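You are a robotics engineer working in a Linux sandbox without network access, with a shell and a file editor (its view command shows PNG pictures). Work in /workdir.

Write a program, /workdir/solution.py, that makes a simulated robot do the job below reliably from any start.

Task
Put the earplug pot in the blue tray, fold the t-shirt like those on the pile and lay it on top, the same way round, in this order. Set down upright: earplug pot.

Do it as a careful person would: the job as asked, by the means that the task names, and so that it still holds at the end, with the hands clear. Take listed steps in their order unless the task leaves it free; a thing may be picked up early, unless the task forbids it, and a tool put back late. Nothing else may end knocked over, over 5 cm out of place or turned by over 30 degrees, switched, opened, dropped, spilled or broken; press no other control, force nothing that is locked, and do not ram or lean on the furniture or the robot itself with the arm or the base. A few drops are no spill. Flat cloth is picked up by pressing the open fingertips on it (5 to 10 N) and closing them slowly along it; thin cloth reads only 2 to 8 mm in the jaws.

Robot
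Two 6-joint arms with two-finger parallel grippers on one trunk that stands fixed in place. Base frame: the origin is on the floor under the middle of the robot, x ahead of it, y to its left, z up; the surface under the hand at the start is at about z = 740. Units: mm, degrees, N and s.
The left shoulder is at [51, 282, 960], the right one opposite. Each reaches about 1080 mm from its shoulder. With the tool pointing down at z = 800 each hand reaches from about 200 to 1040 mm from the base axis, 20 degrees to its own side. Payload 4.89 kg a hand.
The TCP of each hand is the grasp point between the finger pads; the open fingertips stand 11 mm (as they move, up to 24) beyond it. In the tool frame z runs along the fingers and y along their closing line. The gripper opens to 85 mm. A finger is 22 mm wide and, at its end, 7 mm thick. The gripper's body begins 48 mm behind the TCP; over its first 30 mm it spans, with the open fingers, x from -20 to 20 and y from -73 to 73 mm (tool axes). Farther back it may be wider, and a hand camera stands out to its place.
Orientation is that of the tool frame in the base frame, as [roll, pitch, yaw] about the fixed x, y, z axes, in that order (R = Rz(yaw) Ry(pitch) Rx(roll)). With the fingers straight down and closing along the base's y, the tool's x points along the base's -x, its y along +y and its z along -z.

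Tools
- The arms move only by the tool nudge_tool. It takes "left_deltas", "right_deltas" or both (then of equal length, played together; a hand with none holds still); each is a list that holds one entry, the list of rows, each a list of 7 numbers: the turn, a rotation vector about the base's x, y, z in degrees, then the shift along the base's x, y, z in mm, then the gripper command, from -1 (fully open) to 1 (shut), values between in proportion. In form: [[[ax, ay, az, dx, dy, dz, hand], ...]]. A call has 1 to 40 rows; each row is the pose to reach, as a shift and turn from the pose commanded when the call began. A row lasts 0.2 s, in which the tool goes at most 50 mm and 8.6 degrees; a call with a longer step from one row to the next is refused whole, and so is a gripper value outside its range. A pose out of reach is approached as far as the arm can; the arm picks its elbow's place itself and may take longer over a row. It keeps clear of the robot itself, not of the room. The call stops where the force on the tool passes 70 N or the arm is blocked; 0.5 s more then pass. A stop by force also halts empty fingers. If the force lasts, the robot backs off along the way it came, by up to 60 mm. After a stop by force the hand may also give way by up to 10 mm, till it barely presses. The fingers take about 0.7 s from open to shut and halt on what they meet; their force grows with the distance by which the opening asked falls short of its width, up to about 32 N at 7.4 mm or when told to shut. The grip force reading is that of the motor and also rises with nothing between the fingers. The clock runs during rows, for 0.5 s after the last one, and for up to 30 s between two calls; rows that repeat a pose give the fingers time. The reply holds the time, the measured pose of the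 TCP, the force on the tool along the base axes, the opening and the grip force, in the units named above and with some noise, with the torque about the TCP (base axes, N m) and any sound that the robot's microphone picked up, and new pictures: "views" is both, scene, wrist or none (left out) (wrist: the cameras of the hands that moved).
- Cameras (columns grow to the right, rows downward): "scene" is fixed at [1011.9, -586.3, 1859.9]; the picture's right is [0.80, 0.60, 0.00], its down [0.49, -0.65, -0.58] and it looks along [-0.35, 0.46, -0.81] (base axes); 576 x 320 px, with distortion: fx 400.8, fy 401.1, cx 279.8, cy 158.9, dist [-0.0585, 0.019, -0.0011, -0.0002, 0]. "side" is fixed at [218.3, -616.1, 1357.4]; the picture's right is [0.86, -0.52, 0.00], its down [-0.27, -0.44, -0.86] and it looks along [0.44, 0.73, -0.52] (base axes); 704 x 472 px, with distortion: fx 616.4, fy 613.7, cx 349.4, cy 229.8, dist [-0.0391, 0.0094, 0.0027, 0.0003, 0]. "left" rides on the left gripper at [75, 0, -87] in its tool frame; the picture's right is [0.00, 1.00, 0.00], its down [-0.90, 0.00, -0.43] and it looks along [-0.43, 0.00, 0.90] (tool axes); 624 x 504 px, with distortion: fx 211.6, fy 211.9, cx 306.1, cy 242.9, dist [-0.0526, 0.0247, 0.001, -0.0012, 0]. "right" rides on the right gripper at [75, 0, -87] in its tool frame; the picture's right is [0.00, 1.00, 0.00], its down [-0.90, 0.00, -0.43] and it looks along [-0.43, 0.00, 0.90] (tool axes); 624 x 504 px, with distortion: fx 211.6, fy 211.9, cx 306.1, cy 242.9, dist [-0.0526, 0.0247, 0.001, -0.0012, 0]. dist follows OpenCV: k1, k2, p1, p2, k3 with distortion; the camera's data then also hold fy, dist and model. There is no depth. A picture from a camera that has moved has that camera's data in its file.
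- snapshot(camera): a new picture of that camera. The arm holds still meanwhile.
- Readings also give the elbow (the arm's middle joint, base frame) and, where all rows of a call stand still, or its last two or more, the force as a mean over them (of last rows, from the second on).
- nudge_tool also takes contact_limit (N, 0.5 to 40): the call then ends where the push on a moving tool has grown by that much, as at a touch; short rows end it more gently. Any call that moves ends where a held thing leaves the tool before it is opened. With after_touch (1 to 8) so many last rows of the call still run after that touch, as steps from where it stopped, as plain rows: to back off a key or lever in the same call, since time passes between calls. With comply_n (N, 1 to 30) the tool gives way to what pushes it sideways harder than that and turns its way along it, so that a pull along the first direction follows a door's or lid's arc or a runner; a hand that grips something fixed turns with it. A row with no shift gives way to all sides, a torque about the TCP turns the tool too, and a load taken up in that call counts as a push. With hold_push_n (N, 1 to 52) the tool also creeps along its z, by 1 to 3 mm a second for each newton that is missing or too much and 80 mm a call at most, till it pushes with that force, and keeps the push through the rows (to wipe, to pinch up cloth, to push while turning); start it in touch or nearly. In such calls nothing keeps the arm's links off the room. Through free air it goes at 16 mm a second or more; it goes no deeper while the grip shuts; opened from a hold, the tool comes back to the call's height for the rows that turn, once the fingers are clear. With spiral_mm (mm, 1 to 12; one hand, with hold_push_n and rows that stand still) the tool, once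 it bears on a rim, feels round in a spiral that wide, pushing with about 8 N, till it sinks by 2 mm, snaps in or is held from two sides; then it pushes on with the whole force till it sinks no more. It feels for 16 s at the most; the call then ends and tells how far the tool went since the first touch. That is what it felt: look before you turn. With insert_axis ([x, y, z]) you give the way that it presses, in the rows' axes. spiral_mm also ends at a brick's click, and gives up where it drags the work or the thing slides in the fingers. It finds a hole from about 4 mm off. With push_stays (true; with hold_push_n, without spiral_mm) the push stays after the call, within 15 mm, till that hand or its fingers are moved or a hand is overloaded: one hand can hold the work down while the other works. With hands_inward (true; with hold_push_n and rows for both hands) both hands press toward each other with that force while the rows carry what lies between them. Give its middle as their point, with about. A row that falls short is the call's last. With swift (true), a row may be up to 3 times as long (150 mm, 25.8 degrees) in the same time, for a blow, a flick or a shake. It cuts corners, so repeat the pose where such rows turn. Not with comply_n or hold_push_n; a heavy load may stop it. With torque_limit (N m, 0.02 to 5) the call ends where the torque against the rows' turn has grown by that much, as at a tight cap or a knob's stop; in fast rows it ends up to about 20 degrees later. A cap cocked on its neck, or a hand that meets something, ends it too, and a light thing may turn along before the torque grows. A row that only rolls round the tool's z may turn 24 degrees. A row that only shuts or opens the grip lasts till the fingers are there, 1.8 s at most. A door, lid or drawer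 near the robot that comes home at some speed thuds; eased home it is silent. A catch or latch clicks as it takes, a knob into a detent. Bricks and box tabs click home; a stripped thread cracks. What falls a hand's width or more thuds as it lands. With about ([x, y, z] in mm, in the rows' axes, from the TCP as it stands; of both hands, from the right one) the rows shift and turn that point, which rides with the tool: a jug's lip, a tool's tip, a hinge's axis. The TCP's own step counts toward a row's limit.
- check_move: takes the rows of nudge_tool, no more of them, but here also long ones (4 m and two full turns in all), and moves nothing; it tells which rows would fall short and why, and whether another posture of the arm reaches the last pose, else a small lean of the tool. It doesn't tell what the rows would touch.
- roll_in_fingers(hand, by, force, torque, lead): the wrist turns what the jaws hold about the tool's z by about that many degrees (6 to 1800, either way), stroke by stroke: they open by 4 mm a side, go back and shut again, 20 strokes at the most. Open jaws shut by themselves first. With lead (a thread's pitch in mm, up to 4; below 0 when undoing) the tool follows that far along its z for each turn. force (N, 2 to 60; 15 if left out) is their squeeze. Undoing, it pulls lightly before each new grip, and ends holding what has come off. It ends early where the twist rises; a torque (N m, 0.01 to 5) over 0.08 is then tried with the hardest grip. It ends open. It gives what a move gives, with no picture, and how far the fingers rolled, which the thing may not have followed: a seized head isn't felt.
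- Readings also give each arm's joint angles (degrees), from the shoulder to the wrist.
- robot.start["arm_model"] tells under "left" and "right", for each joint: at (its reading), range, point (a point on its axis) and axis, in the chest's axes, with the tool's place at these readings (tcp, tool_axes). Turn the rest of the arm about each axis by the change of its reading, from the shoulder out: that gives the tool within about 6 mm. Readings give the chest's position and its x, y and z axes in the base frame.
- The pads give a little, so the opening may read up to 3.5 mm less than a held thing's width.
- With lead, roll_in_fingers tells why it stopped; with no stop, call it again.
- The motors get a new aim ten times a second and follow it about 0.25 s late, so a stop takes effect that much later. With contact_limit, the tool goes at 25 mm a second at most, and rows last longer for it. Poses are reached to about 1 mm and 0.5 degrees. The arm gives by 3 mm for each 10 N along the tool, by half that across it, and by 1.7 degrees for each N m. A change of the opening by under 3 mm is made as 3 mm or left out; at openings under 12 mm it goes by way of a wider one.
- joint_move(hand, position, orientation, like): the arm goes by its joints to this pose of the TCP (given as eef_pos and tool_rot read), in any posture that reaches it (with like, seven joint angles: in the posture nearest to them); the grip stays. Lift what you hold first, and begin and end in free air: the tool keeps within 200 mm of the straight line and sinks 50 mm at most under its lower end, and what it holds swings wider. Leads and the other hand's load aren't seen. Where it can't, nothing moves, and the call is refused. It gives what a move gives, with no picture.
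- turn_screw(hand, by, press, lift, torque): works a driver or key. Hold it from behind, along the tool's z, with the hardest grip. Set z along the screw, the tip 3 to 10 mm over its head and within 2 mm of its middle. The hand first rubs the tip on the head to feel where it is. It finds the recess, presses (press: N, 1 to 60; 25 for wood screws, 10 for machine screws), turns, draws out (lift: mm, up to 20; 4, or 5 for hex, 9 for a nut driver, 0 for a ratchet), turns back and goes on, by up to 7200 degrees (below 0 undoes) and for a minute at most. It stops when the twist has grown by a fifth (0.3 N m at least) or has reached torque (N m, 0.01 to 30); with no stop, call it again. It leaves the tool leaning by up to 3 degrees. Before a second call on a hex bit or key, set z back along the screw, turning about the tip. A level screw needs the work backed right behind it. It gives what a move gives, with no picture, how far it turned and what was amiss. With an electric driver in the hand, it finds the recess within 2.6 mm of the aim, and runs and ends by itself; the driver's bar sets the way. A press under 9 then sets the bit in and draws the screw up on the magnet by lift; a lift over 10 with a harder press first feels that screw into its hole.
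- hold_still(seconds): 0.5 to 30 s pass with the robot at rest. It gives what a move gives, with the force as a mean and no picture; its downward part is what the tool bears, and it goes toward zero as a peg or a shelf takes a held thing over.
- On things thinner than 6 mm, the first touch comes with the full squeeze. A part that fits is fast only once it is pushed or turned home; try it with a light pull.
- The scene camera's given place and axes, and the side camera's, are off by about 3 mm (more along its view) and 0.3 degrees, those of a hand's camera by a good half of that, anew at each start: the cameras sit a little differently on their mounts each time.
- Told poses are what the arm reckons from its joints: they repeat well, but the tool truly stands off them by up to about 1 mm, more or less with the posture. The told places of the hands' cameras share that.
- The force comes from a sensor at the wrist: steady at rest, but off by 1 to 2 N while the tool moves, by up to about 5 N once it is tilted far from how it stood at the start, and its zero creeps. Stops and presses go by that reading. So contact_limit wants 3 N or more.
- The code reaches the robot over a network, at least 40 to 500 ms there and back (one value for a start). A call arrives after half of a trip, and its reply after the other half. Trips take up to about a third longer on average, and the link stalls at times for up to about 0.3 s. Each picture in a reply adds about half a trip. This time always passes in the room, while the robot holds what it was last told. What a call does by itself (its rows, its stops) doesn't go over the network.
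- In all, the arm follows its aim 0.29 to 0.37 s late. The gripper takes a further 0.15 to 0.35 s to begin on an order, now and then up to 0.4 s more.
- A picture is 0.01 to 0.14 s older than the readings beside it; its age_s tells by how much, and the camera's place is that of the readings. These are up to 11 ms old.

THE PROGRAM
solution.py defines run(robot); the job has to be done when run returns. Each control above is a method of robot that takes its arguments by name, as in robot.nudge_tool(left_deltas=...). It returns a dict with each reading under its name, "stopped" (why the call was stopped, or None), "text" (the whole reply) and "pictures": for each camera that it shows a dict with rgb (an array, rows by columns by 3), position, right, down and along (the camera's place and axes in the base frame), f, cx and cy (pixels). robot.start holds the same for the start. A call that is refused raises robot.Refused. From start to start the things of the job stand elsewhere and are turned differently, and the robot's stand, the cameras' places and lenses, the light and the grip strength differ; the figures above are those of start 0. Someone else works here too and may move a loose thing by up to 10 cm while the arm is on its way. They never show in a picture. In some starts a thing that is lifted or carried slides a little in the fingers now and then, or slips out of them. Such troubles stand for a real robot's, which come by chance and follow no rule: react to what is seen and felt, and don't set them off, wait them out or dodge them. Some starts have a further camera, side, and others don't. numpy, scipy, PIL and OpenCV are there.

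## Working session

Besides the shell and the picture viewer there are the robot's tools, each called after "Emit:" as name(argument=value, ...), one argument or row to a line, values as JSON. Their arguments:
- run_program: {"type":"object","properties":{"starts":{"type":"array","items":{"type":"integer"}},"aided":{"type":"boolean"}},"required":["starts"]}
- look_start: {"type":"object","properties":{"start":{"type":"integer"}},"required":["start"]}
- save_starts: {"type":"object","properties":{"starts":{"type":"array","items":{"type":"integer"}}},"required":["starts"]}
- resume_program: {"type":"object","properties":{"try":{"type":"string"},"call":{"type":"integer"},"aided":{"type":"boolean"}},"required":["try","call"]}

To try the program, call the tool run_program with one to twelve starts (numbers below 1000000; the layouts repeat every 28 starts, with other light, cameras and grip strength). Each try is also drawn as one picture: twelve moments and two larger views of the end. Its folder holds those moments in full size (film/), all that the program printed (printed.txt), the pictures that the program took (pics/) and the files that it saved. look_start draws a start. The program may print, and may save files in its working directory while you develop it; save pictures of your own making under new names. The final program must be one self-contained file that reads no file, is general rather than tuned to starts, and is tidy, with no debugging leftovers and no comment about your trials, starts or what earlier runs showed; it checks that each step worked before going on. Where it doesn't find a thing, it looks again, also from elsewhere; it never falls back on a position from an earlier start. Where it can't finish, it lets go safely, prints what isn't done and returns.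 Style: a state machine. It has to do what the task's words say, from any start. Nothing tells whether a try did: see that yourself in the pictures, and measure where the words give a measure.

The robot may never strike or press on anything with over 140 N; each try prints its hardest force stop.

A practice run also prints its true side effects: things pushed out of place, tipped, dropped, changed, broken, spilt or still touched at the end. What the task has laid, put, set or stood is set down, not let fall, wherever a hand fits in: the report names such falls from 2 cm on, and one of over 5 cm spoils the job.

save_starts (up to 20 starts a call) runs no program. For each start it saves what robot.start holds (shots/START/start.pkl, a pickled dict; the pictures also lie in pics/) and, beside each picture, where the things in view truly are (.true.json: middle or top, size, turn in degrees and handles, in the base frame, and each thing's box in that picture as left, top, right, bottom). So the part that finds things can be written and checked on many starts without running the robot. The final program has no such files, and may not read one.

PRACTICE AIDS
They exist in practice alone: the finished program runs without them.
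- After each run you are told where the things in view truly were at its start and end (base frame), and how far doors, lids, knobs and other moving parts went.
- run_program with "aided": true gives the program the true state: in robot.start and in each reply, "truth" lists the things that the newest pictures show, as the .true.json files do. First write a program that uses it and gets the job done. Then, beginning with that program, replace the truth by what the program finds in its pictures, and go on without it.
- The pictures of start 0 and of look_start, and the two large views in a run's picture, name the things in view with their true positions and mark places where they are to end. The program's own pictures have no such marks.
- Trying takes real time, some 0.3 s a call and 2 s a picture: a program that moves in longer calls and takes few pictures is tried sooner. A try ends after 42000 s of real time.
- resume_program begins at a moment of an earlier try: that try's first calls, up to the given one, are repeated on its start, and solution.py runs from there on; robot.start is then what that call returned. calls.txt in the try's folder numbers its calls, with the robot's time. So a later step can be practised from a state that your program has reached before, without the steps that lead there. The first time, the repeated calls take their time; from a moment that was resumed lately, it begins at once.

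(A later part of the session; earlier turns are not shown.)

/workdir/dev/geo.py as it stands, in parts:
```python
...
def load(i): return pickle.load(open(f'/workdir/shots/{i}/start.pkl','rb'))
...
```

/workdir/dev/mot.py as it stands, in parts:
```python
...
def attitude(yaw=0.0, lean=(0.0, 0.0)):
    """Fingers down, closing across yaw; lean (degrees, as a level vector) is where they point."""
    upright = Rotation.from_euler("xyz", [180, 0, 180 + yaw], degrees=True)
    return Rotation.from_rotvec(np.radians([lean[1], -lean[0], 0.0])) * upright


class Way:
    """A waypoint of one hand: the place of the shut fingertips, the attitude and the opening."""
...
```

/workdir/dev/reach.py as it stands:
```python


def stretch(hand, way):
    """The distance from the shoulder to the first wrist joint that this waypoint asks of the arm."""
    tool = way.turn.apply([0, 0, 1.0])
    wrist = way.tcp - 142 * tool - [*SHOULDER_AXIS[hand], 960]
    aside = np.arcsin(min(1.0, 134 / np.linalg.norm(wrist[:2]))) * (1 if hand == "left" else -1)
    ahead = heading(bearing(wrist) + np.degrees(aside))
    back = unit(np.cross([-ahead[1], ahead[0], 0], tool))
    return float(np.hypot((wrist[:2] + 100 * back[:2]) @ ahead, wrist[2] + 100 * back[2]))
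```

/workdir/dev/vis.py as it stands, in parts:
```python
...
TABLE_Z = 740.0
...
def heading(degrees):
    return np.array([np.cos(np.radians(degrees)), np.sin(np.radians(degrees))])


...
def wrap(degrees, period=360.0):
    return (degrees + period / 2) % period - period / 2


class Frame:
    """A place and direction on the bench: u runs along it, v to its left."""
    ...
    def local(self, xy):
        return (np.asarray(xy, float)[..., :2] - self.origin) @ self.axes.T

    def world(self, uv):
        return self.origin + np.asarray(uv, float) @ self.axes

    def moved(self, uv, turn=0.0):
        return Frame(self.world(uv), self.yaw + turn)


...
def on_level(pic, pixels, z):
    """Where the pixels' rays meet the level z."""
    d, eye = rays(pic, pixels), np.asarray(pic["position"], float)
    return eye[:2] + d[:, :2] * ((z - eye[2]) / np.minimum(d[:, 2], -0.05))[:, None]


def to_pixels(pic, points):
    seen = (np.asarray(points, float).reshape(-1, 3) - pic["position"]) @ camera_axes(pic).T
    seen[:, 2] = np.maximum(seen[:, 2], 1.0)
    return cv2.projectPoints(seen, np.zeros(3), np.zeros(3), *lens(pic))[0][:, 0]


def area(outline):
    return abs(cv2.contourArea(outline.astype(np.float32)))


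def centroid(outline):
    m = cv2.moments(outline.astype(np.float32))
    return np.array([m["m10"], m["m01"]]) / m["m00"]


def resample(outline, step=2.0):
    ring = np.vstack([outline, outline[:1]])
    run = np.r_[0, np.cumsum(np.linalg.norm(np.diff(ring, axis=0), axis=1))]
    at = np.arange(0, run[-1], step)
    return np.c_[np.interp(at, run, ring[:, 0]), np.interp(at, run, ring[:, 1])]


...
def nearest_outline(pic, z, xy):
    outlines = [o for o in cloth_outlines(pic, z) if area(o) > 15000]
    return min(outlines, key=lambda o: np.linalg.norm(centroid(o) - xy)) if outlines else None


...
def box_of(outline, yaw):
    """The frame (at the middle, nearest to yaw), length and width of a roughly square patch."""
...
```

```bash
cd /workdir/dev; cat > vis2.py <<'E'


POT_WIDTH, POT_HEIGHT = 34.0, 52.0
TRAY_WIDTH, TRAY_HEIGHT, TRAY_FLOOR = 108.0, 35.0, 4.0


def patches(mask, least):
    contours = cv2.findContours(mask.astype(np.uint8), cv2.RETR_EXTERNAL, cv2.CHAIN_APPROX_NONE)[0]
    return [c[:, 0].astype(float) for c in contours if cv2.contourArea(c) >= least]


def at_border(pic, contour):
    rows, columns = pic["rgb"].shape[:2]
    return contour.min() < 1.5 or contour[:, 0].max() > columns - 2.5 or contour[:, 1].max() > rows - 2.5


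def find_tray(pic):
    """The tray's middle, its outline and whether all of it shows; None if it is not seen."""
    r, g, b = cv2.GaussianBlur(pic["rgb"].astype(np.float32), (0, 0), 0.8).transpose(2, 0, 1)
    blue = (b > 1.12 * g + 3) & (b > 1.3 * r + 3)
    blue = cv2.morphologyEx(blue.astype(np.uint8), cv2.MORPH_CLOSE, np.ones((5, 5), np.uint8))
    best = None
    for contour in patches(blue, 120):
        hull = cv2.convexHull(contour.astype(np.float32))[:, 0]
        rim, foot = (on_level(pic, hull, TABLE_Z + z).astype(np.float32) for z in (TRAY_HEIGHT, 2.0))
        size, plan = cv2.intersectConvexConvex(rim, foot)
        if not 0.3 < size / TRAY_WIDTH ** 2 < 1.6:
            continue
        box = cv2.minAreaRect(plan)
        error = np.abs(np.array(box[1]) - TRAY_WIDTH).max() + (30 if at_border(pic, contour) else 0)
        if 200 < box[0][0] < 1200 and abs(box[0][1]) < 900 and (best is None or error < best[0]):
            best = error, np.array(box[0]), resample(cv2.boxPoints(box).astype(float), 8.0)
    return best and (best[1], best[2], best[0] < 14)


def find_lids(pic, z):
    """The middles of the white, round patches that are as wide as the pot's lid on the level z."""
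    rgb = cv2.GaussianBlur(pic["rgb"].astype(np.float32), (0, 0), 0.6)
    low, high = rgb.min(2), rgb.max(2)
    level = np.median(low[rgb[..., 1] > 1.15 * rgb[..., 0] + 5])
    lids = []
    for gain in (1.55, 1.9, 2.4):
        white = (low > min(gain * level, 225)) & (low > 0.7 * high) & (rgb[..., 0] > 0.88 * rgb[..., 1])
        for contour in patches(white, 25):
            hull = cv2.convexHull(contour.astype(np.float32))[:, 0]
            shape = on_level(pic, hull, z)
            sides = np.sort(cv2.minAreaRect(shape.astype(np.float32))[1]) / POT_WIDTH
            solid = area(contour) / area(hull)
            if 0.75 < sides[0] < 1.3 and sides[1] < 1.55 and solid > 0.8 and not at_border(pic, contour):
                middle = centroid(shape)
                ring = middle + 1.1 * POT_WIDTH * np.array([heading(a) for a in range(0, 360, 20)])
                around = sample(pic, np.c_[ring, np.full(len(ring), z)])
                if np.mean(around[:, 0] > 1.15 * around[:, 1] + 10) < 0.7:
                    lids.append((abs(np.log(sides)).sum(), middle))
    kept = []
    for _, middle in sorted(lids, key=lambda lid: lid[0]):
        if all(np.linalg.norm(middle - other) > POT_WIDTH for other in kept):
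            kept.append(middle)
    return kept


def sample(pic, points):
    """The colours that a picture shows at points of the room."""
    at = to_pixels(pic, points).astype(np.float32).reshape(1, -1, 2)
    return cv2.remap(pic["rgb"], at, None, cv2.INTER_LINEAR)[0].astype(float)


def find_pot(pics):
    """The place on which most pictures agree that a lid stands at the pot's height."""
    seen = [(k, lid) for k, pic in enumerate(pics) for lid in find_lids(pic, TABLE_Z + POT_HEIGHT - 3)]
    groups = [[(k, b) for k, b in seen if np.linalg.norm(a - b) < 18] for _, a in seen]
    best = max(groups, key=len, default=[])
    return np.mean([lid for _, lid in best], 0) if len(best) >= 2 else None


def level_grid(frame, half_u, half_v, step):
    u, v = np.meshgrid(np.arange(-half_u, half_u + 0.1, step), np.arange(-half_v, half_v + 0.1, step), indexing="ij")
    return frame.world(np.c_[u.ravel(), v.ravel()]), u, v


def top_level(pics, frame):
    """The height at which two pictures of the cloth round this place match best."""
    def likeness(z):
        xy = level_grid(frame, 72, 72, 4)[0]
        a, b = (sample(pic, np.c_[xy, np.full(len(xy), z)])[:, 1:].sum(1) for pic in pics)
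        return np.corrcoef(a, b)[0, 1]

    coarse = max(np.arange(TABLE_Z + 10, TABLE_Z + 150, 6.0), key=likeness)
    z = max(coarse + np.arange(-4, 4.1, 2.0), key=likeness)
    return float(z), float(likeness(z))


def collar_scores(pic, frame, z):
    """How plainly a neckline shows at each of the four sides of a folded shirt, from the frame's own on."""
    scores = []
    angle = np.radians(np.arange(-60, 61, 6.0))
    for turn in (0, 90, 180, 270):
        side = frame.moved((0, 0), turn)
        u, radius, a = np.meshgrid(np.arange(80, 136, 5.0), np.arange(40, 92, 4.0), angle, indexing="ij")
        xy = side.world(np.c_[(u - radius * np.cos(a)).ravel(), (radius * np.sin(a)).ravel()])
        red = np.log(sample(pic, np.c_[xy, np.full(len(xy), z)])[:, 0] + 10).reshape(u.shape)
        scores.append(np.percentile(red[:, 2:] - red[:, :-2], 25, axis=2).max())
    return np.array(scores)
E
cat vis.py vis2.py mot.py reach.py > all.py; python3 - <<'E'
from all import *
import geo,json,glob,time
for i in range(14):
    d=geo.load(i); P=d['pictures']
    T={}
    for f in glob.glob(f'../shots/{i}/pics/*.true.json'):
        for t in json.load(open(f))['things']:
            if t['name']!='folded t-shirt' or t['centre'][2]>785: T[t['name']]=t
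    pot=np.array(T['earplug pot']['centre'][:2]); tray=np.array(T['tray']['top'][:2]); pile=np.array(T['folded t-shirt']['centre'][:2])
    t0=time.time()
    s=f'{i} pot {np.round(find_pot(list(P.values()))-pot)} '
    t1=time.time()
    for c,p in P.items():
        tr=find_tray(p)
        s+=f"| {c[:2]} {[np.round(l-pot).astype(int).tolist() for l in find_lids(p,789)]} T{None if tr is None else (np.round(tr[0]-tray).astype(int).tolist(),int(tr[2]))} "
    print(s,round(t1-t0,2))
    o=nearest_outline(P['right'],797,pile); fr,L,W=box_of(o,0)
    print('     pile',np.round(fr.origin-pile),round(fr.yaw-T['folded t-shirt']['yaw']-90,1),round(L),round(W),np.round(top_level([P['right'],P['scene']],fr),2),np.round(collar_scores(P['right'],fr,802),3))
for xy in ((720,-331),(711,-290)):
    for roll in (0,20,40):
        print(xy,roll,[round(stretch('left',Way(xy,1045,attitude(-100,(roll,-l)),0))) for l in (0,15,30,45)])
E
```

```text
0 pot [-2. -0.] | sc [[-5, 2]] T([-7, 5], 1) | ri [[-2, 1]] T([2, 2], 1) | le [[-3, -2]] T([-2, -3], 1) | si [[0, -2]] T([0, 0], 1)  0.1
     pile [-2.  1.] 1.9 229 202 [802.     0.98] [0.209 0.    0.02  0.076]
1 pot [-0.  1.] | sc [[4, 4]] T([1, 3], 1) | ri [] T([-1, 2], 1) | le [[-5, 7]] TNone | si [[0, -8]] T([-3, -10], 1)  0.1
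     pile [35.  1.] 0.3 155 205 [7.74e+02 2.40e-01] [ 0.046 -0.004  0.008  0.018]
2 pot [-3.  1.] | sc [[-4, -4]] T([-1, -7], 1) | ri [[1, 3]] T([6, 1], 1) | le [[-4, 4]] T([-2, 5], 1) | si [[-4, 3]] T([-2, 4], 1)  0.09
     pile [0. 1.] 1.0 228 201 [804.     0.96] [0.153 0.016 0.013 0.062]
3 pot [-4.  2.] | sc [[-11, -4]] T([-12, -4], 1) | ri [[-4, 4]] T([2, 5], 1) | le [[0, 5]] T([1, 7], 1) | si [[0, 3]] T([3, 6], 1)  0.09
     pile [63.  1.] -8.8 108 201 [8.92e+02 8.00e-01] [0.014 0.    0.004 0.034]
4 pot [-1. -0.] | sc [[-3, 1]] T([-2, 2], 1) | ri [[-1, 1]] T([5, -2], 1) | le [[-1, -1]] T([1, 0], 0) | si [[3, -2]] T([3, -4], 1)  0.09
     pile [-4. -1.] 0.3 228 203 [7.98e+02 2.90e-01] [0.138 0.009 0.013 0.073]
5 pot [1. 3.] | sc [[3, 9]] T([4, 6], 1) | ri [[4, 2]] T([6, 0], 1) | le [] T([-1, 0], 1) | si [[-4, -1]] T([-12, -1], 0)  0.09
     pile [25. -1.] 1.5 189 204 [788.     0.97] [0.048 0.004 0.    0.051]
6 pot [-2.  3.] | sc [[0, 5]] T([1, 6], 1) | ri [] T([0, -4], 1) | le [[-5, 2]] TNone | si [[0, 1]] T([1, 1], 1)  0.09
     pile [-5. -3.] 1.4 231 203 [782.     0.97] [0.134 0.011 0.005 0.1  ]
7 pot [-4. -1.] | sc [[-6, 0]] T([-3, -2], 1) | ri [[-2, -3]] T([3, -3], 1) | le [] T([6, -7], 1) | si [[-5, 1]] T([-7, 1], 1)  0.09
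     pile [ 1. -5.] 0.7 224 201 [792.     0.97] [0.121 0.01  0.006 0.091]
8 pot [-3.  2.] | sc [[-6, 2]] T([-2, 3], 1) | ri [] T([3, -2], 1) | le [[-2, 4]] T([0, 1], 1) | si [[-2, 1]] T([-1, -1], 1)  0.09
     pile [-13.  -2.] -0.1 237 200 [798.     0.98] [0.13  0.02  0.022 0.039]
9 pot [-1. -1.] | sc [[1, -6]] T([-1, -3], 1) | ri [[-3, -2]] T([0, -2], 1) | le [[-4, 2]] TNone | si [[4, 0], [-480, 805]] T([5, -2], 1)  0.09
     pile [-4. -1.] 1.0 226 201 [790.     0.99] [0.166 0.005 0.015 0.116]
10 pot [ 2. -1.] | sc [[4, -1]] T([7, 1], 1) | ri [[2, 3]] T([9, 3], 1) | le [[0, -3]] T([-2, -5], 1) | si [[3, -5]] T([7, -4], 1)  0.09
     pile [-13.   5.] -4.2 234 202 [7.92e+02 5.40e-01] [0.    0.    0.019 0.018]
11 pot [1. 1.] | sc [[3, 5]] T([-1, 6], 1) | ri [[3, 1]] T([7, -1], 1) | le [[-1, 0]] T([4, -3], 1) | si [[-2, -2]] T([0, 2], 1)  0.09
     pile [-1. -2.] 0.4 228 202 [794.    0.9] [0.113 0.008 0.01  0.09 ]
12 pot [-2. -1.] | sc [[-11, -8]] T([-11, -15], 1) | ri [[2, 0]] T([6, -1], 1) | le [[3, 1]] TNone | si [[-1, 5]] T([-2, 7], 1)  0.09
     pile [ 9. -3.] -0.1 214 202 [808.     0.89] [0.119 0.005 0.005 0.026]
13 pot [-1.  0.] | sc [[-1, 0]] T([-1, 3], 1) | ri [[-2, 1]] T([1, 1], 1) | le [[0, -2]] T([3, -5], 1) | si [[-1, 2], [-433, 596]] T([-2, -1], 1)  0.09
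     pile [-8. -2.] 0.9 230 203 [790.     0.94] [0.049 0.005 0.005 0.036]
(720, -331) 0 [925, 890, 858, 833]
(720, -331) 20 [884, 853, 827, 810]
(720, -331) 40 [852, 828, 809, 799]
(711, -290) 0 [890, 855, 823, 798]
(711, -290) 20 [847, 817, 791, 773]
(711, -290) 40 [815, 791, 772, 762]
```

```bash
cd /workdir/dev; python3 - <<'E'
s=open('vis2.py').read()
a=s.index('def find_tray(pic):'); b=s.index('def find_lids')
s=s[:a]+'''def is_blue(rgb):
    return (rgb[..., 2] > 1.12 * rgb[..., 1] + 3) & (rgb[..., 2] > 1.3 * rgb[..., 0] + 3)


def is_bench(rgb):
    return (rgb[..., 1] > 1.15 * rgb[..., 0] + 5) & (rgb[..., 1] > rgb[..., 2] + 2)


def spot_tray(pics):
    """The rough place on which most pictures show a blue patch of the tray's size."""
    seen = []
    for pic in pics:
        for contour in patches(is_blue(cv2.GaussianBlur(pic["rgb"].astype(np.float32), (0, 0), 0.8)), 100):
            plan = on_level(pic, cv2.convexHull(contour.astype(np.float32))[:, 0], TABLE_Z + TRAY_HEIGHT / 2)
            if 0.4 < area(plan) / TRAY_WIDTH ** 2 < 2.6 and over_bench(centroid(plan)):
                seen.append(centroid(plan))
    return agreed(seen, 45)


def fit_tray(pics, around):
    """The tray's frame, from a square fitted to what shows as tray and as bench; None if none fits."""
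    xy, u, _ = level_grid(Frame(around, 0), 200, 200, 2.5)
    votes = np.zeros(len(xy), np.float32)
    for pic in pics:
        rim, foot = (sample(pic, np.c_[xy, np.full(len(xy), TABLE_Z + z)]) for z in (TRAY_HEIGHT, 3.0))
        votes += 1.0 * (is_blue(rim) & is_blue(foot)) - (is_bench(rim) | is_bench(foot))
    votes = np.sign(votes).reshape(u.shape)
    cells, cell_u, _ = level_grid(Frame((0, 0), 0), 90, 90, 2.5)
    best = (-np.inf, None, None)
    for yaw in np.arange(-45, 45, 5.0):
        off = np.abs(Frame((0, 0), yaw).local(cells)).max(1).reshape(cell_u.shape) - TRAY_WIDTH / 2
        inside = (off <= 0).astype(np.float32)
        score = cv2.filter2D(votes, -1, inside - ((off > 0) & (off < 10)), borderType=cv2.BORDER_CONSTANT)
        if score.max() > best[0]:
            best = score.max(), Frame(xy[score.argmax()], yaw), inside.sum()
    return best[1] if best[0] > 0.5 * best[2] else None


def over_bench(xy):
    return 200 < xy[0] < 1200 and abs(xy[1]) < 900


def agreed(places, within):
    """The mean of the largest group of places that lie together; None unless two do."""
    best = max(([b for b in places if np.linalg.norm(a - b) < within] for a in places), key=len, default=[])
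    return np.mean(best, 0) if len(best) >= 2 else None


'''+s[b:]
a=s.index('def find_pot(pics)'); b=s.index('def level_grid')
s=s[:a]+'''def spot_pot(pics):
    """The place at which most pictures show a lid at the pot's height."""
    return agreed([lid for pic in pics for lid in find_lids(pic, TABLE_Z + POT_HEIGHT - 3)], 18)


'''+s[b:]
s=s.replace("np.median(low[rgb[..., 1] > 1.15 * rgb[..., 0] + 5])","np.median(low[is_bench(rgb)]) if is_bench(rgb).any() else 80.0")
open('vis2.py','w').write(s)
E
cat vis.py vis2.py mot.py reach.py > all.py; python3 - <<'E'
from all import *
import geo,json,glob,time
for i in range(14):
    d=geo.load(i); P=d['pictures']
    T={}
    for f in glob.glob(f'../shots/{i}/pics/*.true.json'):
        for t in json.load(open(f))['things']: T[t['name']]=t
    pot=np.array(T['earplug pot']['centre'][:2]); tray=np.array(T['tray']['top'][:2])
    t0=time.time(); r=spot_tray(list(P.values())); t1=time.time()
    s=f'{i} {np.round(spot_pot(list(P.values()))-pot)} {np.round(r-tray)} '
    for c,p in P.items():
        t2=time.time(); f=fit_tray([p],r); t3=time.time()
        s+=f"| {c[:2]} "+('None' if f is None else f"{np.round(f.origin-tray)} {wrap(f.yaw-T['tray']['yaw'],90):.0f}")
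    print(s,round(t1-t0,2),round(t3-t2,2))
E
```

```text
0 [-3. -0.] [1. 1.] | sc [-7.  6.] -3| ri [1. 1.] 2| le [-2. -2.] 2| si [-2. -2.] 2 0.02 0.04
1 [-0.  1.] [-1. -3.] | sc [-1.  4.] 0| ri [-1.  2.] 0| le None| si [-4. -8.] 0 0.01 0.04
2 [-3.  1.] [ 2. -2.] | sc [-1. -7.] -2| ri [4. 1.] -2| le [-3.  6.] -2| si [-3.  3.] -2 0.01 0.04
3 [-4.  2.] [1. 4.] | sc [-9. -3.] -1| ri [1. 4.] -1| le [-2.  9.] -1| si [3. 4.] -1 0.01 0.03
4 [-1. -0.] [5. 0.] | sc [-2.  3.] 1| ri [ 5. -2.] 1| le [3. 3.] 1| si [ 3. -5.] 1 0.01 0.04
5 [1. 3.] [ 0. -2.] | sc [5. 8.] 0| ri [5. 1.] 0| le [-2.  1.] 0| si [-5. -2.] 0 0.01 0.03
6 [-2.  3.] [ 5. 10.] | sc [-0.  7.] -1| ri [-0. -3.] -1| le None| si [-0.  2.] -1 0.01 0.04
7 [-4. -1.] [ 0. -5.] | sc [-5. -0.] 0| ri [ 3. -3.] 0| le [ 5. -5.] 0| si [-7.  2.] 0 0.01 0.04
8 [-3.  2.] [ 2. -1.] | sc [-3.  4.] 2| ri [-0. -1.] 2| le [-3.  4.] -3| si [-0. -1.] 2 0.01 0.04
9 [-1. -1.] [4. 7.] | sc [-1. -3.] 1| ri [-1. -3.] 1| le None| si [ 4. -1.] 1 0.01 0.04
10 [ 2. -1.] [ 5. -4.] | sc [7. 1.] 3| ri [5. 3.] -2| le [-3. -4.] -2| si [ 7. -4.] -2 0.01 0.04
11 [1. 1.] [5. 1.] | sc [-0.  6.] -2| ri [ 5. -2.] -2| le [ 5. -2.] 3| si [-0.  1.] 3 0.01 0.04
12 [-2. -0.] [-3. -3.] | sc [ -8. -13.] -1| ri [ 4. -1.] -1| le None| si [-1.  4.] -1 0.01 0.04
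13 [-1.  0.] [ 2. -3.] | sc [-1.  2.] 3| ri [ 2. -0.] 3| le [ 2. -3.] 3| si [-3. -0.] -2 0.01 0.04
```

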